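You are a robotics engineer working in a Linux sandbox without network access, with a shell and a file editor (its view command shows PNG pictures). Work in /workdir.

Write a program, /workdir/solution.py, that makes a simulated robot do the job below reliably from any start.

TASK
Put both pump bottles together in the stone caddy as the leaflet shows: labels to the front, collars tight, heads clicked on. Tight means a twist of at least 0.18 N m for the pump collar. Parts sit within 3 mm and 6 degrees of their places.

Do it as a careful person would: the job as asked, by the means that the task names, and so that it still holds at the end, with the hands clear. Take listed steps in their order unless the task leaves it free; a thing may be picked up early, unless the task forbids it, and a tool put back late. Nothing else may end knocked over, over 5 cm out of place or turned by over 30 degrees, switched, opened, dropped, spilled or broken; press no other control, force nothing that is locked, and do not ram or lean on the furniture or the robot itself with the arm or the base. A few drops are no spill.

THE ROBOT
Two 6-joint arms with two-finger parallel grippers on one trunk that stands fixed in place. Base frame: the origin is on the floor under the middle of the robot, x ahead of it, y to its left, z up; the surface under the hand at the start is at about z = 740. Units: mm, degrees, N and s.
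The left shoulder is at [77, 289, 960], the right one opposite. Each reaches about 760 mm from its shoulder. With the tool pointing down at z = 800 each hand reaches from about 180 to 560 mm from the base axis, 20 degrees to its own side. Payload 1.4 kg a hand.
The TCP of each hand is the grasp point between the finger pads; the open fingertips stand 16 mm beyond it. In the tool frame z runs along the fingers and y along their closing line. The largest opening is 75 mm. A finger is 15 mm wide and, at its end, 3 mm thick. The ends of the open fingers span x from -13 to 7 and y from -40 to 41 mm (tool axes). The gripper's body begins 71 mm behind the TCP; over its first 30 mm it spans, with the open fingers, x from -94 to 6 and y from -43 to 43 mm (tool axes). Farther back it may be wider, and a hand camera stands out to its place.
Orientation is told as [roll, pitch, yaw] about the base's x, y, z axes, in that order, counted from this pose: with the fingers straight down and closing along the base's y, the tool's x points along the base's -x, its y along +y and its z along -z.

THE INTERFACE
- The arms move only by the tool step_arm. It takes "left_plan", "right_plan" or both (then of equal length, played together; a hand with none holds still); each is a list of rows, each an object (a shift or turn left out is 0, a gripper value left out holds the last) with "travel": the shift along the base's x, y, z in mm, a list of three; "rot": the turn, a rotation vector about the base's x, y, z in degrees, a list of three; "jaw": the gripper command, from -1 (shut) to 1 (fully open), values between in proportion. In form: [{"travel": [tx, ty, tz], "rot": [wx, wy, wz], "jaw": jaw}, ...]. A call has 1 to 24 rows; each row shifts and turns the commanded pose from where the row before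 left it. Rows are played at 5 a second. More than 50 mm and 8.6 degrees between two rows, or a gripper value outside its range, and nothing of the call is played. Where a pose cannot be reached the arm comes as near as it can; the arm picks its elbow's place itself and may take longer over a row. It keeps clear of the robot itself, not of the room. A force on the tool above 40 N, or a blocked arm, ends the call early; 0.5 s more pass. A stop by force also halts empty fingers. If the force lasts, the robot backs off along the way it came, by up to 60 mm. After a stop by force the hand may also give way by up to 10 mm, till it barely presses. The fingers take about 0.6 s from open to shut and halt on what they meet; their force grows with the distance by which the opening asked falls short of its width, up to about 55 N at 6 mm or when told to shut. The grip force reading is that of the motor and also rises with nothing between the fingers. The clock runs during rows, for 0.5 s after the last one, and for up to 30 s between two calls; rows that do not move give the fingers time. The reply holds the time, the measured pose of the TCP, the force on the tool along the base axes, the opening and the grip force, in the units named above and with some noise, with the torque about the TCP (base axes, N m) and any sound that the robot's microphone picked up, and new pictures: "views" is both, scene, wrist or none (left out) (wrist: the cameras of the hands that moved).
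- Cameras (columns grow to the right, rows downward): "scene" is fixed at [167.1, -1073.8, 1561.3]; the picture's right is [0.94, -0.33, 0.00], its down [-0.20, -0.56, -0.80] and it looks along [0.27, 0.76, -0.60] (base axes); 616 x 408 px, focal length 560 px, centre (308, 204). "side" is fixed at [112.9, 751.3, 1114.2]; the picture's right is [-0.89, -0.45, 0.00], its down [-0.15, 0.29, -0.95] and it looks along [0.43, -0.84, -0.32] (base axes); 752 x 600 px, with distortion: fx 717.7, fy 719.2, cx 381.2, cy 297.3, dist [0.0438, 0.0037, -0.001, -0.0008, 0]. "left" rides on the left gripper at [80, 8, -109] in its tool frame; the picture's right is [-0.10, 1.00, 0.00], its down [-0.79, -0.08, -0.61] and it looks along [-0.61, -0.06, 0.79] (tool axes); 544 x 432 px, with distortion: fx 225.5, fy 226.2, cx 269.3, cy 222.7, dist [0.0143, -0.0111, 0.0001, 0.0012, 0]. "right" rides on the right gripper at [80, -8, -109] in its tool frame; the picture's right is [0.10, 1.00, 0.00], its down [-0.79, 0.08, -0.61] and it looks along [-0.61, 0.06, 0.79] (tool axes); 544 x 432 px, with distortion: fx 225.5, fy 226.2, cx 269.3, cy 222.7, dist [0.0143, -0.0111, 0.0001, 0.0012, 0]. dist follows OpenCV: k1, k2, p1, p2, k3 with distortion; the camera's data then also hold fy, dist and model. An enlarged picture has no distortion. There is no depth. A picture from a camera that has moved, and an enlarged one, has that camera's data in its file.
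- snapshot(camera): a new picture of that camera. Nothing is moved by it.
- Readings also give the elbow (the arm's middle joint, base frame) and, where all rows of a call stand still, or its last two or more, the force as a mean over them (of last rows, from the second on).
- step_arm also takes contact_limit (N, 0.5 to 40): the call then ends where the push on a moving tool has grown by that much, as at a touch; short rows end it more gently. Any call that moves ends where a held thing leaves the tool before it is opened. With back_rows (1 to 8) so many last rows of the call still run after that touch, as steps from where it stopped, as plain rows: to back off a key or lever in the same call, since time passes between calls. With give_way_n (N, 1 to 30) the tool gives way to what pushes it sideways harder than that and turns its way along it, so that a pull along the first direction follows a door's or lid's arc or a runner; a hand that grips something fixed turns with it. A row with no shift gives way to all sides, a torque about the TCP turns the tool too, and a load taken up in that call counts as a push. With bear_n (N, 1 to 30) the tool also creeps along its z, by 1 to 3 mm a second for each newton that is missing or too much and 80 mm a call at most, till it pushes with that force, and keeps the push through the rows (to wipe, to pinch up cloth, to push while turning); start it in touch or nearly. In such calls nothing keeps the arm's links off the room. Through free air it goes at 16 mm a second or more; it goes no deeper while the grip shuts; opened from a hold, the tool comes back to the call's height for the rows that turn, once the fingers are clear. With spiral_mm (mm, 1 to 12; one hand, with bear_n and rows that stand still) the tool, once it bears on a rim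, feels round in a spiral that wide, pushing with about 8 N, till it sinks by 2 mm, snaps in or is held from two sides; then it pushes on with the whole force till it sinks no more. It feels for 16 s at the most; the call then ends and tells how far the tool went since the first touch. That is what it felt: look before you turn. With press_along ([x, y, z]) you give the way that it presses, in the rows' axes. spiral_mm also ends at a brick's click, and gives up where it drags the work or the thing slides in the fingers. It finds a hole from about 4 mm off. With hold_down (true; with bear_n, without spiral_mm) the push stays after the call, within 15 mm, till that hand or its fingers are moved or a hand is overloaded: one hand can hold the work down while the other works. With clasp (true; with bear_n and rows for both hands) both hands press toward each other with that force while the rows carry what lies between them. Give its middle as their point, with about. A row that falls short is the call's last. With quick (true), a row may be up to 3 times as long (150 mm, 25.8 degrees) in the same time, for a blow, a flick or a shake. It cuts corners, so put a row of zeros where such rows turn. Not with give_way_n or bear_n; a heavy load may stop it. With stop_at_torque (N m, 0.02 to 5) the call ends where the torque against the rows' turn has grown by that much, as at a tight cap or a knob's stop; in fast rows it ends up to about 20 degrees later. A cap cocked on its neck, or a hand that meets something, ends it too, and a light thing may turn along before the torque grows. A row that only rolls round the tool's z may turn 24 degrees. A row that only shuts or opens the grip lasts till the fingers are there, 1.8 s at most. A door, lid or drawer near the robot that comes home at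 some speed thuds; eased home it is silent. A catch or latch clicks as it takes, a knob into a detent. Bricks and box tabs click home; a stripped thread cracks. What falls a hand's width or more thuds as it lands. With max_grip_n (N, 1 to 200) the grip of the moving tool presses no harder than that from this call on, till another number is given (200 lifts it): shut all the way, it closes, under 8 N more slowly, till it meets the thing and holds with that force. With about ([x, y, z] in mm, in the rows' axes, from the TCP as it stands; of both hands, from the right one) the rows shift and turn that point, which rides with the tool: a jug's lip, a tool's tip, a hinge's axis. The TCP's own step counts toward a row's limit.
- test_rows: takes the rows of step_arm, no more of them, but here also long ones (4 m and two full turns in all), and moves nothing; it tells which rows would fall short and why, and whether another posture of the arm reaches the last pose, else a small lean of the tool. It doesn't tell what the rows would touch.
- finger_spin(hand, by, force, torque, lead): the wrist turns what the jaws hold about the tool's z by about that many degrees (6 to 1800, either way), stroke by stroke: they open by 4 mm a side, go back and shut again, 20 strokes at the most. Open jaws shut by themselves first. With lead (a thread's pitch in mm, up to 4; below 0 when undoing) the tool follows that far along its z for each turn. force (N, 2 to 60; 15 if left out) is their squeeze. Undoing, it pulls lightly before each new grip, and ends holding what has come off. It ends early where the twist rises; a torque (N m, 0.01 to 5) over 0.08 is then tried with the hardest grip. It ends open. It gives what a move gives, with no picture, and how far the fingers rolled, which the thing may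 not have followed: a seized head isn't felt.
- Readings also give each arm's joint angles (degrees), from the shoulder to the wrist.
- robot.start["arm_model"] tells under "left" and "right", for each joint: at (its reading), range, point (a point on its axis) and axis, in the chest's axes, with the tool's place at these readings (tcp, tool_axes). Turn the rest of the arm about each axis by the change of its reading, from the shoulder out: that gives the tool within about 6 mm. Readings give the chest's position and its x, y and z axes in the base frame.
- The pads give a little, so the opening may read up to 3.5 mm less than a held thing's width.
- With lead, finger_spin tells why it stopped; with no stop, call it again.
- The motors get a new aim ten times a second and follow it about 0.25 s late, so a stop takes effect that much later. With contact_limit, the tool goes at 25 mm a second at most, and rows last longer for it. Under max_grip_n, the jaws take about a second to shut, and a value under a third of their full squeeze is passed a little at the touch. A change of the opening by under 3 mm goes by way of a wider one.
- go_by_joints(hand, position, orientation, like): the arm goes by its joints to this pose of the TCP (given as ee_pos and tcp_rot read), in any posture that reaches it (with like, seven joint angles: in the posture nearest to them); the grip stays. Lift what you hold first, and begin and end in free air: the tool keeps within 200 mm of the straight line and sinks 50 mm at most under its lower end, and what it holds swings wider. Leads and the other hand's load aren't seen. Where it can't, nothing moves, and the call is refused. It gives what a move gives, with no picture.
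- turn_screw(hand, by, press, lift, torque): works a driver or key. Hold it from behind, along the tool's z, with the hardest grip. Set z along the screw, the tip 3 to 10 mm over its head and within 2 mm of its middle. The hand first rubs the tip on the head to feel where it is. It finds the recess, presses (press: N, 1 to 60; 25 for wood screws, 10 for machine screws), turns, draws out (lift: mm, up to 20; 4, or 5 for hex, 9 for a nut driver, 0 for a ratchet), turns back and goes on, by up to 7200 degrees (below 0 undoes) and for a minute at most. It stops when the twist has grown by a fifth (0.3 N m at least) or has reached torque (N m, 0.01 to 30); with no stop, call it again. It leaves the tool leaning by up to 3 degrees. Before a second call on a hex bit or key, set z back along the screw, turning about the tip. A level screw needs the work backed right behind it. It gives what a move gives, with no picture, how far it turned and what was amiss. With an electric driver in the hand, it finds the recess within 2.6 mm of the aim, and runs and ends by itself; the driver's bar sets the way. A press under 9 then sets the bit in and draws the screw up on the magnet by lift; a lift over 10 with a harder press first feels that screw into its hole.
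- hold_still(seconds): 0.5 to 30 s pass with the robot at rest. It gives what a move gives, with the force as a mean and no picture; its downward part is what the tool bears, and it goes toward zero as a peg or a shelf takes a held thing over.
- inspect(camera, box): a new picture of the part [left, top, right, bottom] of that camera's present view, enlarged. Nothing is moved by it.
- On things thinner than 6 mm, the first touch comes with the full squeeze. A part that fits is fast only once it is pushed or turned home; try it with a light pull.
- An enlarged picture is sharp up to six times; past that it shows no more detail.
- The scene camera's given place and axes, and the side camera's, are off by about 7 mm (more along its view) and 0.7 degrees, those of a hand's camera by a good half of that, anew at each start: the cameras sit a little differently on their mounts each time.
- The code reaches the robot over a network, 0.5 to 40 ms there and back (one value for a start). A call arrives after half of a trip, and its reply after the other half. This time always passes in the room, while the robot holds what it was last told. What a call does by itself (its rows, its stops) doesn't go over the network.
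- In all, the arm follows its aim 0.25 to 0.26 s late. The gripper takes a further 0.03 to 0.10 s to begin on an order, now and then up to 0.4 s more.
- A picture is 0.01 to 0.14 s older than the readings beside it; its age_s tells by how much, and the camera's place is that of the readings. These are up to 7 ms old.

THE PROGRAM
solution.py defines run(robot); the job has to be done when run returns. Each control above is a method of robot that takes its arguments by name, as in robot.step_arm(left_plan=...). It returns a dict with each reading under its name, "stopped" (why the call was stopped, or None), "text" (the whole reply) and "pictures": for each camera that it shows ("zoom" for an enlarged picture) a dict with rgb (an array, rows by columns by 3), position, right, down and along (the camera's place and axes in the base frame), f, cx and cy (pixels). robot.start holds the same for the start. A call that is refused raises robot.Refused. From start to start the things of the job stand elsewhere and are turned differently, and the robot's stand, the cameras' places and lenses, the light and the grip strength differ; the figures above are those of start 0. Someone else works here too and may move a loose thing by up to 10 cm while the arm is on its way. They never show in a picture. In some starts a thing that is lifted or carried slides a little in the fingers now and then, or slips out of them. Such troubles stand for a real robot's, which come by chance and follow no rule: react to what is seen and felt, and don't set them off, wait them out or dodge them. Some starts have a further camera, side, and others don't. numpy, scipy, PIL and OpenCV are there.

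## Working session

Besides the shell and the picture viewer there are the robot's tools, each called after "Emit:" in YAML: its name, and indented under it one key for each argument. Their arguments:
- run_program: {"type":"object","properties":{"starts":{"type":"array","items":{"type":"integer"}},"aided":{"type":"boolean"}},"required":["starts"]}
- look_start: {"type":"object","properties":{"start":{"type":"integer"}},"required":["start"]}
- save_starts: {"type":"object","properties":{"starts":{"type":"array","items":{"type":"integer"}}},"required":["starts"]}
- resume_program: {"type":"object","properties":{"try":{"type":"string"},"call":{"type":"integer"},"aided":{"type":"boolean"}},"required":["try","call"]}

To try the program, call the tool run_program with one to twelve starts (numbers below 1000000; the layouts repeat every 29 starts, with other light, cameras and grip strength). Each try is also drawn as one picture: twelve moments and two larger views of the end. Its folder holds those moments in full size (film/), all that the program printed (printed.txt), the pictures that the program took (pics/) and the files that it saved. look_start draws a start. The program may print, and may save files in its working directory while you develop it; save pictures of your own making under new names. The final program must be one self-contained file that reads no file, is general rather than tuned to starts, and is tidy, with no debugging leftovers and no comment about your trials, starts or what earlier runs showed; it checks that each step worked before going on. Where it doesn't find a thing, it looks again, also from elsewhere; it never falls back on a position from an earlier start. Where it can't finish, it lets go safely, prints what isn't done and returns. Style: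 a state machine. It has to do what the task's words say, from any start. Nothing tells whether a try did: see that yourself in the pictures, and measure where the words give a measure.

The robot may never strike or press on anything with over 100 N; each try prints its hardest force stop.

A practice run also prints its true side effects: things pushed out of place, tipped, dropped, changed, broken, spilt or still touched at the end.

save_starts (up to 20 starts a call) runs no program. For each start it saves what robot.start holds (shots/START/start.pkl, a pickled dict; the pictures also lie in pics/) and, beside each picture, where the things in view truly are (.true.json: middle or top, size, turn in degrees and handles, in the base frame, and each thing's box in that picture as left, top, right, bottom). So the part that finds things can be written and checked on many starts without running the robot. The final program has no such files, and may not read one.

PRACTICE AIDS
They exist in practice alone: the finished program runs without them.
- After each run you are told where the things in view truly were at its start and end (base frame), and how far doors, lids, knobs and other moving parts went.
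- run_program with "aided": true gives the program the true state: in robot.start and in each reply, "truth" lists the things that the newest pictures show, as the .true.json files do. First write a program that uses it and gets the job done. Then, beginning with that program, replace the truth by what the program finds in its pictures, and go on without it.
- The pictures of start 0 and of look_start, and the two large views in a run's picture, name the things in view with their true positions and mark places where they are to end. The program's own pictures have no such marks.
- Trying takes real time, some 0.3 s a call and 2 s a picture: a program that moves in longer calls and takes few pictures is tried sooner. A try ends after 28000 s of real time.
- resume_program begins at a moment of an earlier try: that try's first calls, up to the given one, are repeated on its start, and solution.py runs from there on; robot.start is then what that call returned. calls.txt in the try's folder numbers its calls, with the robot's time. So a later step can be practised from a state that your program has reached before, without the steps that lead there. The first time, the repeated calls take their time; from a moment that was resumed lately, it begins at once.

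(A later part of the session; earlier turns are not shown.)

Emit:
run_program:
  starts: [9]
  aided: true

```text
start 9: the program ran to its end; ended at 238 s after 264 calls; force stops 0; side effects: none; picture: runs/013_start9/film.png
truly, at the start (base frame, mm): stone caddy middle [514.0, -137.0, 756.0], turned -94.0 degrees; hand wash bottle middle [650.0, 68.0, 794.0], turned -49.0 degrees; pump barrel middle [505.0, -426.0, 752.0], turned -121.0 degrees; pump spring middle [363.0, -125.0, 753.0], turned 5.0 degrees; pump piston middle [628.0, -188.0, 764.0], turned -141.0 degrees; dish soap bottle middle [555.0, 156.0, 794.0], turned -70.0 degrees; pump barrel middle [369.0, -391.0, 751.0], turned 18.0 degrees; pump spring middle [599.0, -109.0, 753.0], turned -177.0 degrees; pump piston middle [412.0, -158.0, 764.0], turned -42.0 degrees; pump collar middle [401.0, 7.0, 755.0], turned -54.0 degrees; pump head middle [474.0, 189.0, 752.0], turned -157.0 degrees; pump collar middle [440.0, 105.0, 755.0], turned -50.0 degrees; pump head middle [579.0, 287.0, 752.0], turned -84.0 degrees; pump stand middle [622.0, -365.0, 778.0], turned -90.0 degrees
truly, at the end (base frame, mm): stone caddy middle [514.0, -137.0, 756.0], turned -94.0 degrees; hand wash bottle middle [517.0, -84.0, 802.0], turned -94.0 degrees; pump barrel middle [510.0, -188.0, 815.0], turned 176.0 degrees; pump spring middle [509.0, -187.0, 843.0], turned -25.0 degrees; pump piston middle [517.0, -84.0, 880.0], turned 165.0 degrees; dish soap bottle middle [510.0, -188.0, 802.0], turned -94.0 degrees; pump barrel middle [517.0, -84.0, 815.0], turned 76.0 degrees; pump spring middle [516.0, -84.0, 843.0], turned 124.0 degrees; pump piston middle [509.0, -188.0, 880.0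], turned 7.0 degrees; pump collar middle [510.0, -188.0, 864.0], turned -34.0 degrees; pump head middle [474.0, 189.0, 752.0], turned -157.0 degrees; pump collar middle [517.0, -84.0, 864.0], turned -115.0 degrees; pump head middle [579.0, 287.0, 752.0], turned -84.0 degrees; leaflet middle [830.0, -130.0, 873.0], turned -95.0 degrees; pump stand middle [622.0, -365.0, 778.0], turned -90.0 degrees
```

```bash
cd /workdir; dev/L 013_start9 "MOVE|SEAT|STOP|Setback|Error|heard" | tail -18
```

```text
[41 t31 c2] MOVE green green right cost 2.25 final True lean 52.5 pick [40.8 63.1 52. 12.1 -8.8 -4.1] put [ 9.7 20.4 126.2 -18.8 -14.4 -8.4]
[68 t58 c3] SEAT green [-0.1 -0. 1.9 -0.1 -0.4 -0.8] tilt 0.41
[68 t58 c3] MOVE barrel amber right cost 2.6 final True lean 60.0 pick [-34.4 56.7 81.5 60.3 -15. 36.1] put [ 38.5 36.1 101.6 3.4 48.7 46.6]
[92 t82 c4] SEAT barrel [ 0.4 0. 13.9 -0.5 0.2 159.8] tilt 0.35
[92 t82 c5] MOVE barrel green right cost 4.39 final True lean -60.0 pick [-14. 36. 111.1 8.4 6.2 17.3] put [ -8.1 54.6 84. 45.8 -60.4 84.6]
[118 t108 c6] SEAT barrel [ -0.2 0.1 13.6 0.1 0.5 -89.9] tilt 0.48
[118 t108 c6] MOVE spring green right cost 1.74 final True lean 22.5 pick [ 28.9 24.4 128.6 3.7 -7.5 -12.8] put [13.5 41.9 95.1 19.7 -1.9 -0.4]
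[141 t129 c7] SEAT spring [ 0. 0. 82. 0. 0. 70.] tilt 0.0
[141 t129 c7] MOVE spring amber right cost 2.61 final True lean 30.0 pick [ 15.2 69.9 44.1 47.2 -26.2 -52. ] put [26. 44.7 92.4 12.2 3.6 10.7]
[166 t150 c8] SEAT spring [ 0. 0. 82. -0. -0. -140.] tilt 0.0
[166 t150 c9] MOVE piston green right cost 2.27 final True lean 15.0 pick [ 22. 32.1 110. 25.6 8.9 45. ] put [ 13.7 46.2 82.6 35.6 -4.3 -10. ]
[189 t168 c10] SEAT piston [ 0.3 -0.3 107.6 0.3 0.1 99.8] tilt 0.3
[189 t168 c10] MOVE piston amber right cost 2.52 final True lean 52.5 pick [ 3. 54.1 84.6 -2.5 -35.5 -30.4] put [ 32.7 39. 112.6 -18.7 26.9 26.7]
[215 t190 c11] SEAT piston [ -0.1 0. 108. 0. -0.2 -99.8] tilt 0.17
[215 t190 c11] MOVE collar green right cost 2.63 final True lean 15.0 pick [42.2 48.8 85.3 32.2 7.1 37.3] put [ 13.6 48.5 84.1 31.6 -4.2 -10.1]
[238 t212 c12] SEAT collar [ 0.1 -0.6 101.6 -0.1 0.1 60.3] tilt 0.11
[238 t212 c12] MOVE collar amber right cost 2.83 final True lean 22.5 pick [ 45.9 64.3 56.1 36.9 -10.5 -20.4] put [26.1 51.1 80.1 26.3 6.2 20.6]
[264 t237 c13] SEAT collar [ -0.1 -0.1 102.1 0. 0.1 -20. ] tilt 0.13
```

```bash
cd /workdir && ls && wc -l src/*.py dev/*.py && cat src/00_head.py src/10_shapes.py
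```

```text
dev
exp
old
pics
runs
shots
solution.py
src
start0
tmp
  111 src/00_head.py
  169 src/10_shapes.py
  186 src/20_vision.py
   88 src/30_arm.py
  205 src/40_belief.py
   83 src/45_scene.py
  181 src/50_rig.py
  149 src/55_plan.py
  123 src/70_job.py
   27 dev/aid.py
    6 dev/build.py
   25 dev/errs.py
    6 dev/layouts.py
    8 dev/lg.py
    3 dev/lib.py
   17 dev/mont.py
   22 dev/params.py
   81 dev/shapefit.py
   16 dev/state.py
    9 dev/sub.py
   38 dev/t.py
   29 dev/t1.py
   16 dev/trace.py
   61 dev/truecam.py
   40 dev/truecam2.py
   46 dev/wrap.py
 1745 total
"""Assembles the two pump bottles in the stone caddy, step by step as the leaflet shows.

The outlines of the things are fitted to enlarged pictures. A Kalman filter gathers these fits
into one belief about the things, the cameras and the errors of both arms; all moves are planned
in that belief. The job itself is the state machine at the end of the file.

Units are mm, degrees, N and s. A pose is a 4x4 matrix in the robot's base frame.
"""
import copy
import functools
import itertools
import math
from collections import Counter, namedtuple

import cv2
import numpy as np
from scipy.sparse.csgraph import dijkstra
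from scipy.spatial import ConvexHull
from scipy.spatial.transform import Rotation

cv2.setNumThreads(1)

# ---------------------------------------------------------------------------- geometry

X, Y, Z = range(3)
UP = np.array([0.0, 0.0, 1.0])
DEG = math.pi / 180
TABLE = 740.0
norm = np.linalg.norm


def unit(v):
    v = np.asarray(v, float)
    return v / np.maximum(norm(v, axis=-1, keepdims=True), 1e-12)


def pose(turn=np.eye(3), place=(0, 0, 0)):
    matrix = np.eye(4)
    matrix[:3, :3] = turn[:3, :3]
    matrix[:3, 3] = place
    return matrix


def shift(x=0.0, y=0.0, z=0.0):
    return pose(place=(x, y, z))


def spin(axis, degrees):
    """The turn about a coordinate axis, for one angle or an array of them."""
    a, b = (axis + 1) % 3, (axis + 2) % 3
    matrix = np.zeros(np.shape(degrees) + (4, 4)) + np.eye(4)
    matrix[..., a, a] = matrix[..., b, b] = np.cos(np.radians(degrees))
    matrix[..., b, a] = np.sin(np.radians(degrees))
    matrix[..., a, b] = -matrix[..., b, a]
    return matrix


def rot(vector):
    return cv2.Rodrigues(np.asarray(vector, float) * DEG)[0]


def rotvec(matrix):
    return Rotation.from_matrix(matrix[..., :3, :3]).as_rotvec(degrees=True)


def inv(matrix):
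    return np.linalg.inv(matrix)


def apply(matrix, points):
    """Points moved by one pose, or by each of an array of poses."""
    place = matrix[:3, 3] if matrix.ndim == 2 else matrix[..., None, :3, 3]
    return np.asarray(points, float) @ matrix[..., :3, :3].swapaxes(-1, -2) + place


def screw(step):
    """The pose of a six-vector of shift and rotation vector."""
    return pose(rot(step[3:]), step[:3])


def unscrew(matrix):
    return np.r_[matrix[:3, 3], rotvec(matrix)]


def carried(local):
    """Takes a small step of a frame to the step of a frame that rides on it at the given pose."""
    back = local[:3, :3].T
    x, y, z = local[:3, 3] * DEG
    matrix = np.zeros((6, 6))
    matrix[:3, :3] = matrix[3:, 3:] = back
    matrix[:3, 3:] = back @ [[0, z, -y], [-z, 0, x], [y, -x, 0]]
    return matrix


def angle(a, b):
    return np.degrees(np.arccos(np.clip((unit(a) * unit(b)).sum(-1), -1, 1)))


def swing(a, b):
    """The shortest rotation that takes direction a to direction b."""
    return rot(unit(np.cross(a, b)) * angle(a, b))


def wrap(degrees):
    return (degrees + 180) % 360 - 180


def heading(vector):
    return math.degrees(math.atan2(vector[1], vector[0]))


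# ---------------------------------------------------------------------------- shapes


class Solid:
    """A convex piece of a thing."""

    def __init__(self, points):
        self.points = np.asarray(points, float)
        hull = ConvexHull(self.points)
        self.planes = hull.equations[np.unique(hull.equations.round(4), axis=0, return_index=True)[1]]
        self.middle = self.points.mean(0)
        self.radius = norm(self.points - self.middle, axis=1).max()
        face, corner = np.nonzero(hull.neighbors > np.arange(hull.nsimplex)[:, None])
        sides = hull.equations[np.c_[face, hull.neighbors[face, corner]]]
        ends = np.c_[hull.simplices[face, (corner + 1) % 3], hull.simplices[face, (corner + 2) % 3]]
        bent = (sides[:, 0, :3] * sides[:, 1, :3]).sum(1) < 0.99999
        self.edges, self.sides = self.points[ends[bent]], sides[bent]

    def hides(self, eye, points, grow):
        """Which points lie in or behind this piece, seen from the eye."""
        rays = points - eye
        result = np.zeros(len(points), bool)
        reach = np.clip(rays @ (self.middle - eye) / (rays * rays).sum(1), 0, 1)
        near = norm(eye + reach[:, None] * rays - self.middle, axis=1) < self.radius + abs(grow)
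        if near.any():
            height = self.planes[:, :3] @ eye + self.planes[:, 3] - grow
            slope = rays[near] @ self.planes[:, :3].T + 1e-12
            crossing = -height / slope
            enter = np.where(slope < 0, crossing, 0).max(1)
            leave = np.where(slope > 0, crossing, 1).min(1)
            result[near] = np.maximum(enter, 0) < np.minimum(leave, 1)
        return result

    def outline(self, eye):
        """The edges of the silhouette, each running so that edge x ray points outwards."""
        edges = self.edges[(self.sides @ np.r_[eye, 1] > 0).sum(1) == 1]
        a, b = edges[:, 0], edges[:, 1]
        inward = (np.cross(b - a, a - eye) * (a - self.middle)).sum(1) < 0
        edges[inward] = edges[inward, ::-1]
        return edges


class Shape:
    """Convex pieces, lines on their faces, and the change of colour that sets the whole off.

    rough is how far the true outline may stray from this one, and either how much an edge counts whose
    colours change the other way. A coiled shape is seen by its texture.
    """

    def __init__(self, pieces, tint, marks=(), rough=0.15, either=0.2, coiled=False):
        self.solids = [Solid(piece) for piece in pieces]
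        self.tint, self.rough, self.either, self.coiled = np.array(tint, np.float32), rough, either, coiled
        self.marks = [np.stack([loop, np.roll(loop, 1, 0)], 1) for loop in marks]
        self.points = np.vstack(pieces)
        self.middle = (self.points.min(0) + self.points.max(0)) / 2
        self.radius = norm(self.points - self.middle, axis=1).max()

    def hides(self, eye, points, grow=-0.05):
        return np.any([solid.hides(eye, points, grow) for solid in self.solids], axis=0)

    def contour(self, eye, count):
        """Points spread evenly over the edges that the eye sees, their tangents, and which are outermost."""
        edges = np.vstack([solid.outline(eye) for solid in self.solids] + self.marks)
        a, b = edges[:, 0], edges[:, 1]
        length = norm(unit(a - eye) - unit(b - eye), axis=1) + 1e-12
        at = (np.arange(count) + 0.5) / count * length.sum()
        edge = np.searchsorted(length.cumsum(), at)
        points = b[edge] + (a - b)[edge] * ((length.cumsum()[edge] - at) / length[edge])[:, None]
        tangents = unit(b - a)[edge]
        beyond = points + 0.8 * unit(np.cross(tangents, points - eye))
        outer = ~self.hides(eye, eye + 3 * (beyond - eye))
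        seen = ~self.hides(eye, points) & (outer | bool(self.marks))
        return points[seen], tangents[seen], outer[seen]


def ring(radius, z, count=40):
    turn = np.arange(count) * 2 * math.pi / count
    return np.c_[radius * np.cos(turn), radius * np.sin(turn), np.full(count, float(z))]


def lathe(*profile):
    return np.vstack([ring(radius, z) for radius, z in profile])


def oblong(half_x, half_y, corner, z, x=0.0, y=0.0):
    """A level rectangle with rounded corners."""
    points = []
    for quarter, (sx, sy) in enumerate(((1, 1), (-1, 1), (-1, -1), (1, -1))):
        for turn in np.radians([0, 45, 90]) + quarter * math.pi / 2:
            points.append([x + sx * (half_x - corner) + corner * math.cos(turn),
                           y + sy * (half_y - corner) + corner * math.sin(turn), z])
    return np.array(points)


def box(xs, ys, zs):
    return np.array(list(itertools.product(xs, ys, zs)), float)


def spout(*sections):
    """Upright sections (y, half width, half height, middle height) along the y axis."""
    return np.vstack([oblong(wide, high, 0.55 * high, y, y=z)[:, [0, 2, 1]] for y, wide, high, z in sections])


def bottle_shape(tint):
    body = np.vstack([oblong(25, 25, 6.8, 0), oblong(25, 25, 6.8, 81), ring(16.6, 94.7)])
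    return Shape([body, lathe((16.6, 93.7), (17, 99.3), (16.55, 108))], tint, [ring(13.6, 108)], rough=0.25, either=0.5)


def finger_pieces(side, gap):
    """One finger as its own hand's camera sees it, in the tool frame."""
    sections = [box(xs, side * (gap / 2 + np.array(ys)), [z]) for z, xs, ys in (
        (16, (-5, 4), (0, 2.2)), (14, (-7.5, 6), (0, 2.7)), (-11.9, (-31, 6), (0.8, 7)), (-53, (-68, 6), (3, 23.7)))]
    return [np.vstack(sections[:3]), np.vstack(sections[2:])]


DARK = (-0.45, -0.45, -0.1)
POCKET_X = {"amber": -52.0, "green": 52.0}
FINGER_SHAPES = {side: Shape(finger_pieces(side, 0), DARK) for side in (-1, 1)}
GRIPPER_SHAPE = Shape([box((-94, 6), (-60, 60), (-92, -53)), box((-74, -14), (-30, 30), (-190, -90))], DARK)
SHAPES = {
    "caddy": Shape([np.vstack([oblong(100 - bevel, 47.9 - bevel, 2.5, z)
                               for bevel, z in ((1, 3.8), (0, 4.8), (0, 31), (1, 32))])], DARK, rough=0.3),
    "stand": Shape([box((-70, 70), (-35, 35), (0, 76))], (0.6, -0.4, -0.8),
                   [ring(13.8, 76) + [x, 0, 0] for x in (-35, 35)], rough=0.5),
    "amber": bottle_shape((0.6, -0.4, -0.6)),
    "green": bottle_shape((-1, 1.2, -0.6)),
    "barrel": Shape([lathe((2.05, 0), (2.85, 0.8), (2.85, 57)), lathe((3.8, 56.2), (13.05, 64.1), (13.05, 95)),
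                     lathe((16.2, 94), (16.2, 97)), lathe((13.2, 96), (13.2, 106))], (-1.2, -1.2, 2.8),
                    [ring(10.2, 106), ring(13.2, 106), ring(16.2, 94), ring(16.2, 97)], either=0.8),
    "spring": Shape([lathe((7.8, 0), (8.3, 0.7), (8.3, 25.3), (7.8, 26))], (0.4, 0.4, 0.4), rough=0.4, coiled=True),
    "piston": Shape([lathe((9.67, 0), (9.67, 2.2)), lathe((8.8, 1), (8.8, 9)), lathe((8.8, 7), (9.65, 8.5), (9.65, 9.5)),
                     lathe((5.6, 8.5), (5.6, 47), (4.7, 48))], (-0.7, 0, 0.7), [ring(3, 48)]),
    "collar": Shape([lathe((20.5, 0), (20.7, 18.3), (17.45, 21.5)), lathe((17.07, 20.5), (17.07, 27.2), (14.84, 29.3))],
                    DARK, [ring(6.1, 29.3)], rough=0.2),
    "head": Shape([lathe((10.73, 0), (10.73, 9.4)), lathe((13.67, 8.4), (17, 12.84), (17, 21.5), (14.04, 25)),
                   spout((-12, 10.6, 4.8, 18.6), (-27.8, 7.8, 3.2, 20), (-38, 4.8, 3.25, 18.2))],
                  DARK, [ring(14.04, 25)], rough=0.25),
}

# For keeping clear, a thing is a few blocks with rounded corners along its own z axis.
Block = namedtuple("Block", "half_x half_y corner foot top y", defaults=[0.0])


def post(radius, foot, top):
    return Block(radius, radius, radius, foot, top)


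def block_distance(points, block):
    dx = abs(points[..., 0]) - block.half_x + block.corner
    dy = abs(points[..., 1] - block.y) - block.half_y + block.corner
    flat = np.hypot(np.maximum(dx, 0), np.maximum(dy, 0)) + np.minimum(np.maximum(dx, dy), 0) - block.corner
    high = abs(points[..., 2] - (block.foot + block.top) / 2) - (block.top - block.foot) / 2
    return np.hypot(np.maximum(flat, 0), np.maximum(high, 0)) + np.minimum(np.maximum(flat, high), 0)


BOTTLE_BLOCKS = [Block(25, 25, 7, 0, 88), post(17, 88, 108)]
BLOCKS = {
    "caddy": [Block(100, 48, 2, 0, 32)],
    "stand": [Block(70, 35, 0, 0, 76)],
    "amber": BOTTLE_BLOCKS,
    "green": BOTTLE_BLOCKS,
    "barrel": [post(3, 0, 60), post(13.2, 60, 106), post(16.2, 94, 97)],
    "spring": [post(8.4, 0, 26)],
    "piston": [post(9.7, 0, 10), post(5.6, 10, 48)],
    "collar": [post(20.7, 0, 29.3)],
    "head": [post(17, 0, 25), Block(8, 13, 4, 14, 24, -25)],
}
```

```bash
cd /workdir && cat src/20_vision.py src/30_arm.py
```

```text
# ---------------------------------------------------------------------------- pictures

PIXEL_CENTRE = 0.5
BLACK_LEVEL = 12.0
CONTOUR_POINTS = 260
INDEPENDENT_POINTS = 30


def camera_pose(data):
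    return pose(Rotation.from_matrix(np.c_[data["right"], data["down"], data["along"]]).as_matrix(), data["position"])


def morph(image, operation, size):
    kernel = cv2.getStructuringElement(cv2.MORPH_ELLIPSE, (max(int(size) | 1, 3),) * 2)
    return cv2.morphologyEx(image, operation, kernel)


class Picture:
    """An undistorted picture, with the camera that took it."""

    def __init__(self, camera, data):
        self.camera, self.rgb = camera, np.ascontiguousarray(data["rgb"], np.uint8)
        self.f, self.centre = data["f"], np.array([data["cx"], data["cy"]]) - PIXEL_CENTRE
        self.size = np.array(self.rgb.shape[1::-1])
        if data.get("dist") is not None:
            given = np.array([[self.f, 0, self.centre[0]], [0, data["fy"], self.centre[1]], [0, 0, 1]])
            ideal = given.copy()
            ideal[1, 1] = self.f
            maps = cv2.initUndistortRectifyMap(given, np.asarray(data["dist"], float), None, ideal,
                                               self.rgb.shape[1::-1], cv2.CV_32FC1)
            self.rgb = cv2.remap(self.rgb, *maps, cv2.INTER_CUBIC, borderMode=cv2.BORDER_REPLICATE)
        self.smooth = cv2.GaussianBlur(self.rgb.astype(np.float32), (0, 0), 0.7)

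    def pixels(self, local):
        return self.f * local[..., :2] / np.maximum(local[..., 2:], 1) + self.centre

    def project(self, points):
        return self.pixels(apply(inv(self.camera.pose), points))

    def on_level(self, pixels, z):
        """Where the rays through these pixels meet the level plane at height z."""
        eye = self.camera.pose
        flat = (np.asarray(pixels, float) - self.centre) / self.f
        rays = unit(np.concatenate([flat, np.ones_like(flat[..., :1])], -1)) @ eye[:3, :3].T
        return eye[:3, 3] + rays * (z - eye[2, 3]) / np.minimum(rays[..., 2:], -0.02)

    def holds(self, pixels, border=3):
        return ((pixels > border) & (pixels < self.size - 1 - border)).all(-1)

    def sample(self, pixels):
        pixels = pixels.astype(np.float32)
        return cv2.remap(self.smooth, pixels[..., 0], pixels[..., 1], cv2.INTER_LINEAR,
                         borderMode=cv2.BORDER_REPLICATE)

    def showing(self, image):
        other = copy.copy(self)
        other.smooth = image
        return other

    def coils(self, scale):
        """The same view, bright where wires lie side by side; scale is in pixels per mm."""
        shrink = min(1.0, 3.5 / scale)
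        grey = cv2.resize(self.smooth.mean(2), None, fx=shrink, fy=shrink, interpolation=cv2.INTER_AREA)
        bright, dark = (morph(grey, way, 2 + 2 * scale * shrink) for way in (cv2.MORPH_CLOSE, cv2.MORPH_OPEN))
        wires = np.clip((bright - dark) / (bright + 3 * BLACK_LEVEL) - 0.06, 0, 0.15) * 1000
        filled = cv2.GaussianBlur(morph(wires, cv2.MORPH_CLOSE, 5.5 * scale * shrink), (0, 0), 0.8)
        return self.showing(cv2.merge([cv2.resize(filled, self.rgb.shape[1::-1], interpolation=cv2.INTER_CUBIC)
                                       .clip(0)] * 3))


class Trace:
    """The contour of a shape, placed in a camera's frame, as it should appear in a picture."""

    def __init__(self, picture, shape, placed, hidden, count):
        points, tangents, outer = shape.contour(inv(placed)[:3, 3], count)
        local = apply(placed, points)
        pixels = picture.pixels(local)
        seen = picture.holds(pixels) & (local[:, 2] > 20)
        seen[seen] = ~hidden(local[seen])
        self.share = seen[outer].sum() / max(outer.sum(), 1)
        self.picture, self.shape = picture, shape
        self.pixels, self.outer = pixels[seen], outer[seen]
        planes = np.cross(tangents[seen] @ placed[:3, :3].T, local[seen])
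        planes /= np.maximum(norm(planes[:, :2], axis=1, keepdims=True), 1e-9)
        self.normals = planes[:, :2]
        pull = planes * picture.f / local[seen, 2:] @ placed[:3, :3]
        self.slopes = np.c_[pull, np.cross(points[seen], pull) * DEG]

    def contrast(self, inside, outside):
        """How much the change of colour across the contour looks like this shape's edge."""
        change = 2 * (inside - outside) / (inside + outside + 2 * BLACK_LEVEL)
        size = np.sqrt((change * change) @ np.full(3, 1 / 3, np.float32))
        return np.where(self.outer[:, None], np.clip(change @ self.shape.tint, self.shape.either * size, 2 * size), size)

    def measure(self, reach):
        """The offset along each normal to the most likely edge, and that edge's contrast."""
        steps = np.arange(-math.ceil(reach) - 2, math.ceil(reach) + 3)
        line = self.pixels[:, None] + steps[:, None] * self.normals[:, None]
        along = self.normals[:, None, ::-1] * [1.3, -1.3]
        colours = sum(self.picture.sample(line + side * along) for side in (-1.5, -0.5, 0.5, 1.5)) / 4
        slope = norm(colours[:, :-2] - colours[:, 2:], axis=2)
        before, here, after = slope[:, :-2], slope[:, 1:-1], slope[:, 2:]
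        peak = 0.5 * (before - after) / np.minimum(before - 2 * here + after, -1e-6)
        offsets = steps[2:-2] + np.clip(peak, -0.5, 0.5)
        strength = self.contrast(colours[:, :-4], colours[:, 4:]) * ((here >= before) & (here >= after))
        best = np.argmax(strength / (strength + 0.3) * np.exp(-0.7 * (offsets / reach) ** 2), axis=1)
        index = np.arange(len(best))
        return offsets[index, best], strength[index, best]

    def sweep(self, shifts, stride):
        """How well the contour matches the picture at each of these shifts."""
        blurred = self.picture.showing(cv2.GaussianBlur(self.picture.smooth, (0, 0), 0.35 * stride))
        sides = [blurred.sample((self.pixels + side * stride * self.normals)[:, None] + shifts) for side in (-0.8, 0.8)]
        strength = self.contrast(*sides)
        return np.average(strength / (strength + 0.2), 0, np.where(self.outer, 1, 0.3))


class Fit:
    """A shape fitted to a picture, from a placement in the camera's frame and its covariance.

    step is the change to that placement and information what the picture tells about it. share is
    the part of the outline that is in view, and match the part of that on which an edge was found.
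    """

    def __init__(self, picture, shape, placed, spread, hidden):
        self.shape, self.placed, self.spread, self.hidden = shape, placed, spread, hidden
        self.scale = picture.f / max(apply(placed, shape.middle)[2], 40)
        self.picture = picture.coils(self.scale) if shape.coiled else picture
        self.noise = math.hypot(0.4, shape.rough * self.scale)
        self.step, self.information, self.match, self.share, self.surprise = np.zeros(6), None, 0.0, 0.0, 0.0
        self.count = CONTOUR_POINTS
        self.retrace()
        self.count = int(CONTOUR_POINTS * np.clip(0.7 * CONTOUR_POINTS / (len(self.trace.outer) + 1), 1, 4))
        if self.retrace():
            last = max(2.0, 2.5 * self.noise)
            first = max(self.search(), 1.5 * last)
            for reach in [first, *np.geomspace(first, last, 2 + int(2.2 * math.log(first / last)))]:
                if not self.retrace():
                    self.match = 0.0
                    return
                self.improve(reach)

    def retrace(self):
        self.trace = Trace(self.picture, self.shape, self.placed @ screw(self.step), self.hidden, self.count)
        self.share = self.trace.share
        return self.trace.outer.sum() >= 15

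    def search(self):
        """Slides the contour to its best match; returns how far its points may then still be off."""
        middles = self.picture.pixels(np.array([apply(self.placed @ screw(step), self.shape.middle)
                                                for step in 0.1 * np.eye(7, 6)]))
        drift = 10 * (middles[:6] - middles[6]).T
        across = drift @ self.spread @ drift.T
        gain = self.spread @ drift.T @ inv(across)
        slopes = self.trace.slopes
        stray = math.sqrt(np.mean((slopes @ (self.spread - gain @ drift @ self.spread) * slopes).sum(1)))
        reach = 3.5 * math.sqrt(np.linalg.eigvalsh(across)[1])
        stride = max(1.5, min(max(stray, self.noise), 2.5 * self.scale), reach / 28)
        steps = np.arange(-math.ceil(reach / stride), math.ceil(reach / stride) + 1) * stride
        shifts = np.stack(np.meshgrid(steps, steps), -1).reshape(-1, 2)
        odds = (shifts @ inv(across) * shifts).sum(1)
        shifts, odds = shifts[odds < 13], odds[odds < 13]
        self.step = gain @ shifts[np.argmax(self.trace.sweep(shifts, stride) * (1 - 0.012 * odds))]
        return min(max(1.5 * stride, 2.5 * stray), 8 * self.scale, 40)

    def improve(self, reach):
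        """A robust Gauss-Newton step; the seventh unknown is how much the outline seems swollen."""
        trace = self.trace
        offsets, strength = trace.measure(reach)
        slopes = np.c_[trace.slopes, trace.outer]
        prior = np.zeros((7, 7))
        prior[:6, :6], prior[6, 6] = inv(self.spread), (0.5 * self.noise) ** -2
        trust = strength / (strength + 0.08) * np.where(trace.outer, 1, 0.4)
        trust *= INDEPENDENT_POINTS / math.sqrt(CONTOUR_POINTS * self.count) / max(self.noise, 0.25 * reach) ** 2
        change = np.zeros(7)
        for width in (0.9, 0.6, 0.5):
            weights = trust / (1 + ((offsets - slopes @ change) / (width * reach)) ** 2) ** 2
            normal = slopes.T @ (slopes * weights[:, None])
            change = np.linalg.solve(normal + prior, slopes.T @ (weights * offsets) - prior[:, :6] @ self.step)
        self.step = self.step + change[:6]
        self.information = normal[:6, :6] - np.outer(normal[6, :6], normal[6, :6]) / (normal[6, 6] + prior[6, 6])
        self.found = (abs(offsets - slopes @ change) < 2 * self.noise) & (strength > 0.05)
        self.match = self.found[trace.outer].mean()
        self.surprise = self.step @ prior[:6, :6] @ self.step


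# ---------------------------------------------------------------------------- kinematics

HANDS = ("left", "right")
SIDE = {"left": 1, "right": -1}
SHOULDER = {"left": np.array([60.0, 300.0, 960.0]), "right": np.array([60.0, -300.0, 960.0])}
UPPER_ARM, FOREARM, WRIST, SHOULDER_OFFSET, FOREARM_BEND = 264.0, 252.24, 74.0, 20.0, 13.76
WRIST_TO_TCP = np.array([44.0, 0.0, 166.3])
LOWEST = np.array([-148.0, -88.0, 20.0, -88.0, -88.0, -118.0])
HIGHEST = np.array([148.0, 118.0, 175.0, 88.0, 88.0, 118.0])
TOOL_DOWN = spin(Y, 180)


def links(joints):
    """The poses of upper arm, forearm, wrist and tool, seen from the shoulder, for one posture or many."""
    upper = spin(Z, joints[..., 0]) @ shift(x=SHOULDER_OFFSET) @ spin(Y, joints[..., 1])
    forearm = upper @ shift(z=UPPER_ARM) @ spin(Y, joints[..., 2] - FOREARM_BEND)
    wrist = forearm @ shift(z=FOREARM) @ spin(Y, joints[..., 3] + FOREARM_BEND)
    tool = wrist @ shift(z=WRIST) @ spin(X, joints[..., 4]) @ spin(Z, joints[..., 5]) @ shift(*WRIST_TO_TCP)
    return upper, forearm, wrist, tool


def forward(joints):
    return links(joints)[-1]


def inverse(tools):
    """Joint angles for tool poses seen from the shoulder. Beyond reach the elbow comes out under its range."""
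    turn = tools[..., :3, :3]
    wrist = tools[..., :3, 3] - turn @ WRIST_TO_TCP
    bearing = np.arctan2(wrist[..., 1], wrist[..., 0])
    cos, sin = np.cos(bearing)[..., None], np.sin(bearing)[..., None]
    outward, across = cos * turn[..., 0, :] + sin * turn[..., 1, :], cos * turn[..., 1, :] - sin * turn[..., 0, :]
    pitch = np.arctan2(outward[..., 2], turn[..., 2, 2]) % (2 * math.pi)
    out = np.hypot(wrist[..., 0], wrist[..., 1]) - SHOULDER_OFFSET - WRIST * np.sin(pitch)
    high = wrist[..., 2] - WRIST * np.cos(pitch)
    stretch = (out ** 2 + high ** 2 - UPPER_ARM ** 2 - FOREARM ** 2) / (2 * UPPER_ARM * FOREARM)
    bend = np.arccos(np.clip(stretch, -1, 1))
    upper = np.arctan2(out, high) - np.arctan2(FOREARM * np.sin(bend), UPPER_ARM + FOREARM * np.cos(bend))
    elbow = bend + FOREARM_BEND * DEG - np.maximum(stretch - 1, 0)
    sideways, roll = -np.arcsin(np.clip(across[..., 2], -1, 1)), np.arctan2(across[..., 0], across[..., 1])
    return np.degrees(np.stack([bearing, upper, elbow, pitch - upper - elbow, sideways, roll], -1))


def leeway(joints):
    """Degrees left to the nearest joint limit; a nearly straight elbow counts by the reach that is left."""
    room = np.minimum(joints - LOWEST, HIGHEST - joints).min(-1)
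    bend = np.maximum(joints[..., 2] - FOREARM_BEND, 0)
    return np.minimum(room, 0.0196 * bend ** 2 - 1)


# Sections of a finger: z, x of its sloping edge, thickness. Its straight edge is at FINGER_FRONT.
FINGER = np.array([[16, -6, 2.5], [-12, -31, 6.5], [-27, -45, 13], [-40, -60, 19], [-51, -94, 24], [-68, -94, 24]])
FINGER_FRONT = 6.0
PAD = np.array([-1.5, 0.0, 8.0])
FULL_GAP = 75.0
TIP_BALLS = 14
LINK_BALLS = [np.array([(0, 0, z, 48.0) for z in np.linspace(0, UPPER_ARM, 6)]),
              np.array([(0, 0, z, 45.0) for z in np.linspace(50, FOREARM, 5)]),
              np.array([(50, 0, 0, 45.0), (50, 0, WRIST, 45.0)])]


@functools.lru_cache
def hand_balls(gap):
    """Balls (x, y, z, radius) in the tool frame that fill the fingers, the gripper and its camera.

    They are the more generous the farther they lie from the pads, where the pose is known best.
    The first TIP_BALLS of them are the fingertips.
    """
    balls = []
    for z in (14.5, 9, 3, -4, -12, -22, -33, -45, -58):
        back, thick = (np.interp(-z, -FINGER[:, 0], FINGER[:, k]) for k in (1, 2))
        count = 2 + int((FINGER_FRONT - back - thick) / max(14, 1.3 * thick))
        for x in np.linspace(back + thick / 2, FINGER_FRONT - thick / 2, count):
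            balls += [(x, side * (gap + thick) / 2, z, thick / 2) for side in (-1, 1)]
    balls += [(-88, side * (gap / 2 + y), -58, 8) for side in (-1, 1) for y in (5, 19)]
    balls += [(x, y, -78, 15) for x in (-84, -58, -31, -5) for y in (-32, -11, 11, 32)]
    balls += [(-44, 0, z, 30) for z in (-105, -135, -165)] + [(-83, 0, -98, 18)]
    balls += [(x, 0, -120, 12) for x in (0, 20, 40, 60)] + [(88, y, -120, 19) for y in (-7, 7)]
    balls = np.array(balls, float)
    balls[:, 3] += 0.025 * norm(balls[:, [0, 2]] - PAD[[0, 2]], axis=1)
    return balls


def place_balls(poses, balls):
    places = apply(poses, balls[:, :3])
    return np.concatenate([places, np.broadcast_to(balls[:, 3:], places.shape[:-1] + (1,))], -1)
```

```bash
cd /workdir && cat src/40_belief.py src/45_scene.py
```

```text
# ---------------------------------------------------------------------------- belief

WOBBLE = np.array([0.8, 0.8, 0.8, 0.25, 0.25, 0.25])
WOBBLE_RANGE = 50.0


def variances(spread):
    return np.diag(np.square(np.asarray(spread, float)))


class Belief:
    """An error-state Kalman filter over a tree of frames."""

    def __init__(self):
        self.frames, self.covariance = [], np.zeros((0, 0))

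    def enrol(self, frame, spread):
        first = len(self.covariance)
        self.frames.append(frame)
        self.covariance = np.pad(self.covariance, (0, 6))
        self.covariance[first:, first:] = variances(spread)
        return slice(first, first + 6)

    def between(self, origin, frame):
        """The pose of a frame seen from another (None is the room), and its slopes by the state."""
        if origin is None:
            return frame.pose, frame.slopes()
        placed = inv(origin.pose) @ frame.pose
        return placed, frame.slopes() - carried(placed) @ origin.slopes()

    def spread(self, origin, frame):
        slopes = self.between(origin, frame)[1]
        return slopes @ self.covariance @ slopes.T

    def absorb(self, origin, frame, step, information, floor):
        """Takes in a best estimate of the pose between two frames, made with a prior widened by the floor."""
        placed, slopes = self.between(origin, frame)
        shared = self.covariance @ slopes.T
        spread = slopes @ shared
        loose = inv(spread + floor)
        aim = placed @ screw(spread @ loose @ step)
        for _ in range(3):
            change = shared @ loose @ step
            for other in self.frames:
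                other.nudge(change[other.block])
            step = unscrew(inv(frame.pose) @ origin.pose @ aim)
        self.covariance -= shared @ information @ inv(np.eye(6) + (spread + floor) @ information) @ shared.T
        self.covariance = (self.covariance + self.covariance.T) / 2

    def expect(self, origin, frame, placed, spread, pivot=np.eye(4)):
        """Takes in that a frame must have about this pose in another, with a spread at the pivot in it."""
        floor = 1e-4 * np.eye(6)
        information = carried(pivot).T @ inv(variances(spread)) @ carried(pivot)
        miss = unscrew(inv(frame.pose) @ origin.pose @ placed)
        step = np.linalg.solve(information + inv(self.spread(origin, frame) + floor), information @ miss)
        self.absorb(origin, frame, step, information, floor)


class Frame:
    """A pose in a parent frame (None is the room) that is known within some spread."""

    def __init__(self, belief, parent, local, spread):
        self.belief, self.parent, self.local = belief, parent, local
        self.block = belief.enrol(self, spread)

    @property
    def pose(self):
        return self.parent.pose @ self.local if self.parent else self.local

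    def own_slopes(self):
        return np.eye(6)

    def slopes(self):
        """The step of this frame, in its own axes, per unit of each state."""
        slopes = np.zeros((6, len(self.belief.covariance)))
        slopes[:, self.block] = self.own_slopes()
        return slopes + carried(self.local) @ self.parent.slopes() if self.parent else slopes

    def nudge(self, step):
        self.local = self.local @ screw(step)

    def loosen(self, spread, axes=None):
        """Adds doubt, in the frame's own axes or along and about those of the given pose."""
        carry = np.eye(6) if axes is None else carried(inv(axes) @ self.pose)
        self.belief.covariance[self.block, self.block] += carry @ variances(spread) @ carry.T

    def fade(self, keep):
        self.belief.covariance[self.block] *= keep
        self.belief.covariance[:, self.block] *= keep

    def attach(self, parent):
        """From now on the frame rides on this parent, from where it is."""
        self.local, slopes = self.belief.between(parent, self)
        self.parent = parent
        covariance = self.belief.covariance
        covariance[self.block] = slopes @ covariance
        covariance[:, self.block] = covariance @ slopes.T

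    def rides_on(self, other):
        return self is other or bool(self.parent and self.parent.rides_on(other))


class Linkage(Frame):
    """The chain of joints from shoulder to tool; its states are the errors of the joint readings."""

    def __init__(self, belief, parent, joints):
        self.joints, self.offsets = joints, np.zeros(6)
        super().__init__(belief, parent, forward(joints), (0.8, 0.8, 1.2, 2.2, 2.2, 2.2))

    def own_slopes(self):
        steps = inv(self.local) @ forward(self.joints + self.offsets + 0.1 * np.eye(6))
        return 10 * np.c_[steps[:, :3, 3], rotvec(steps)].T

    def nudge(self, step):
        self.offsets = self.offsets + step
        self.bend(self.joints)

    def bend(self, joints):
        self.joints, self.local = joints, forward(joints + self.offsets)


class Camera(Frame):
    def __init__(self, belief, parent, local, spread, name, data):
        super().__init__(belief, parent, local, spread)
        self.name, self.f, self.centre = name, data["f"], np.array([data["cx"], data["cy"]])
        self.size = np.array(np.shape(data["rgb"])[1::-1])


class Arm:
    """An arm as its motors read it, and where its tool and its camera are believed to be."""

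    def __init__(self, belief, name, start):
        self.name, self.gap, self.held = name, start[name + "_finger_gap"], None
        self.shoulder = shift(*SHOULDER[name])
        self.rest = np.array([10.0 * SIDE[name], -20, 115, 75, 0, 0])
        read, picture = self.reading(start), start["pictures"][name]
        self.mount = inv(read) @ camera_pose(picture)
        self.base = Frame(belief, None, self.shoulder, (6, 6, 6, 0.8, 0.8, 0.8))
        self.linkage = Linkage(belief, self.base, inverse(inv(self.shoulder) @ read))
        self.wobble = Frame(belief, self.linkage, np.eye(4), WOBBLE)
        self.tool = Frame(belief, self.wobble, np.eye(4), (2, 2, 2, 0.6, 0.6, 0.6))
        self.camera = Camera(belief, self.tool, self.mount, (3.5, 3.5, 4.5, 0.35, 0.35, 0.35), name, picture)
        self.aim = self.joints

    @property
    def joints(self):
        return self.linkage.joints

    def reading(self, reply):
        turn = Rotation.from_euler("xyz", reply[self.name + "_tcp_rot"], degrees=True).as_matrix()
        return pose(turn, reply[self.name + "_ee_pos"]) @ TOOL_DOWN

    def follow(self, read):
        """Takes a new reading of the tool; what was learnt about the old posture alone fades."""
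        joints = inverse(inv(self.shoulder) @ read)
        keep = math.exp(-norm(joints - self.joints) / WOBBLE_RANGE)
        self.linkage.bend(joints)
        self.wobble.local = screw(keep * unscrew(self.wobble.local))
        self.wobble.fade(keep)
        self.wobble.loosen(WOBBLE * math.sqrt(1 - keep * keep))

    def tool_at(self, joints):
        return self.base.pose @ forward(joints + self.linkage.offsets) @ (self.wobble.local @ self.tool.local)

    def joints_for(self, tools):
        return inverse(inv(self.base.pose) @ tools @ inv(self.wobble.local @ self.tool.local)) - self.linkage.offsets

    def link_balls(self, joints):
        chain = links(joints + self.linkage.offsets)
        return np.concatenate([place_balls(self.base.pose @ link, balls) for link, balls in zip(chain, LINK_BALLS)], -2)

    def balls(self, joints, gap, cargo=None):
        balls = hand_balls(round(gap))
        if cargo:
            balls = np.vstack([balls, place_balls(cargo.local, cargo.balls)])
        return np.concatenate([place_balls(self.tool_at(joints), balls), self.link_balls(joints)], -2)


class Thing(Frame):
    """A thing of the job. Its origin is at its foot, z is its axis and -y its front."""

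    def __init__(self, belief, kind):
        super().__init__(belief, None, np.eye(4), np.zeros(6))
        self.kind, self.shape, self.blocks, self.known = kind, SHAPES[kind], BLOCKS[kind], False
        balls = []
        for block in self.blocks:
            radius = block.corner + math.hypot(block.half_x - block.corner, block.half_y - block.corner)
            levels = np.linspace(block.foot, block.top, 3 + int((block.top - block.foot) / max(radius, 10)))
            balls += [(0, block.y, z, radius) for z in levels[1:-1]]
        self.balls = np.array(balls)

    @property
    def middle(self):
        return apply(self.pose, self.shape.middle)

    def put(self, parent, local, spread):
        """Forgets where the thing was. The spread is along and about the room's axes, at its middle."""
        self.parent, self.local = parent, local
        self.fade(0)
        self.unsettle(spread)

    def unsettle(self, spread):
        self.loosen(spread, shift(*self.middle))


# ---------------------------------------------------------------------------- the scene

BOTTLES = ("amber", "green")
PUMP_PARTS = ("barrel", "spring", "piston", "collar", "head")
DARK_KINDS = ("caddy", "collar", "head")


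class Scene:
    """The arms, the cameras and the things, with what hides or blocks what."""

    def __init__(self, start):
        self.belief = belief = Belief()
        self.arms = [Arm(belief, name, start) for name in HANDS]
        self.fixed_cameras = [Camera(belief, None, camera_pose(data), (6, 6, 12, 0.6, 0.6, 0.6), name, data)
                              for name, data in start["pictures"].items() if name in ("scene", "side")]
        self.things = [Thing(belief, kind) for kind in ("caddy", "stand") + BOTTLES + 2 * PUMP_PARTS]
        self.caddy = self.things[0]
        self.barriers = []

    def of_kind(self, kind):
        return [thing for thing in self.things if thing.kind == kind]

    def known(self):
        return [thing for thing in self.things if thing.known]

    def other(self, arm):
        return self.arms[arm is self.arms[0]]

    def occlusion(self, camera, thing):
        """A test of which points near the thing, given in the camera's frame, cannot be made out.

        A dark thing is lost in front of other dark things as well as behind them.
        """
        back = inv(camera.pose)
        middle = apply(back, thing.middle)
        dark = thing.kind in DARK_KINDS
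        covers = [(other.shape, other.pose, 1.0, dark and other.kind in DARK_KINDS)
                  for other in self.known() if other is not thing]
        balls = np.zeros((0, 4))
        for arm in self.arms:
            tool, grow = arm.tool.pose, 1.0 if camera is arm.camera else 3.0
            covers += [(shape, tool @ shift(y=side * arm.gap / 2), grow, dark) for side, shape in FINGER_SHAPES.items()]
            covers.append((GRIPPER_SHAPE, tool, grow, dark))
            if camera is not arm.camera:
                balls = np.vstack([balls, place_balls(back, arm.link_balls(arm.joints))])
        near = []
        for shape, placed, grow, behind in covers:
            centre = apply(back @ placed, shape.middle)
            size = sum(math.asin(min(1, radius / norm(place))) for radius, place
                       in ((shape.radius, centre), (thing.shape.radius + 20, middle)))
            if angle(centre, middle) * DEG < size:
                near.append((shape, inv(back @ placed), grow, 4 if behind else 1))

        def hidden(points):
            reach = np.clip(points @ balls[:, :3].T / (points * points).sum(1, keepdims=True), 0, 1)
            result = (norm(reach[..., None] * points[:, None] - balls[:, :3], axis=2) < balls[:, 3]).any(1)
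            for shape, into, grow, stretch in near:
                result |= shape.hides(into[:3, 3], apply(into, stretch * points), grow)
            return result

        return hidden

    def obstacles(self, ignore=()):
        return self.barriers + [(thing.pose, thing.blocks) for thing in self.known() if thing not in ignore]

    @staticmethod
    def distances(balls, obstacles):
        """The distance of each ball to the table or the nearest obstacle, as far as that is under 40 mm."""
        flat = balls.reshape(-1, 4)
        points, radii = np.ascontiguousarray(flat[:, :3]), flat[:, 3]
        room = points[:, 2] - TABLE - radii
        squares = (points * points).sum(1)
        for placed, blocks in obstacles:
            size = max(norm([b.half_x, b.half_y + abs(b.y), max(b.top, -b.foot)]) for b in blocks)
            origin = placed[:3, 3]
            near = np.flatnonzero(squares - 2 * points @ origin + origin @ origin < (size + 40 + radii) ** 2)
            if len(near):
                local = apply(inv(placed), points[near])
                for block in blocks:
                    room[near] = np.minimum(room[near], block_distance(local, block) - radii[near])
        return room.reshape(balls.shape[:-1])
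```

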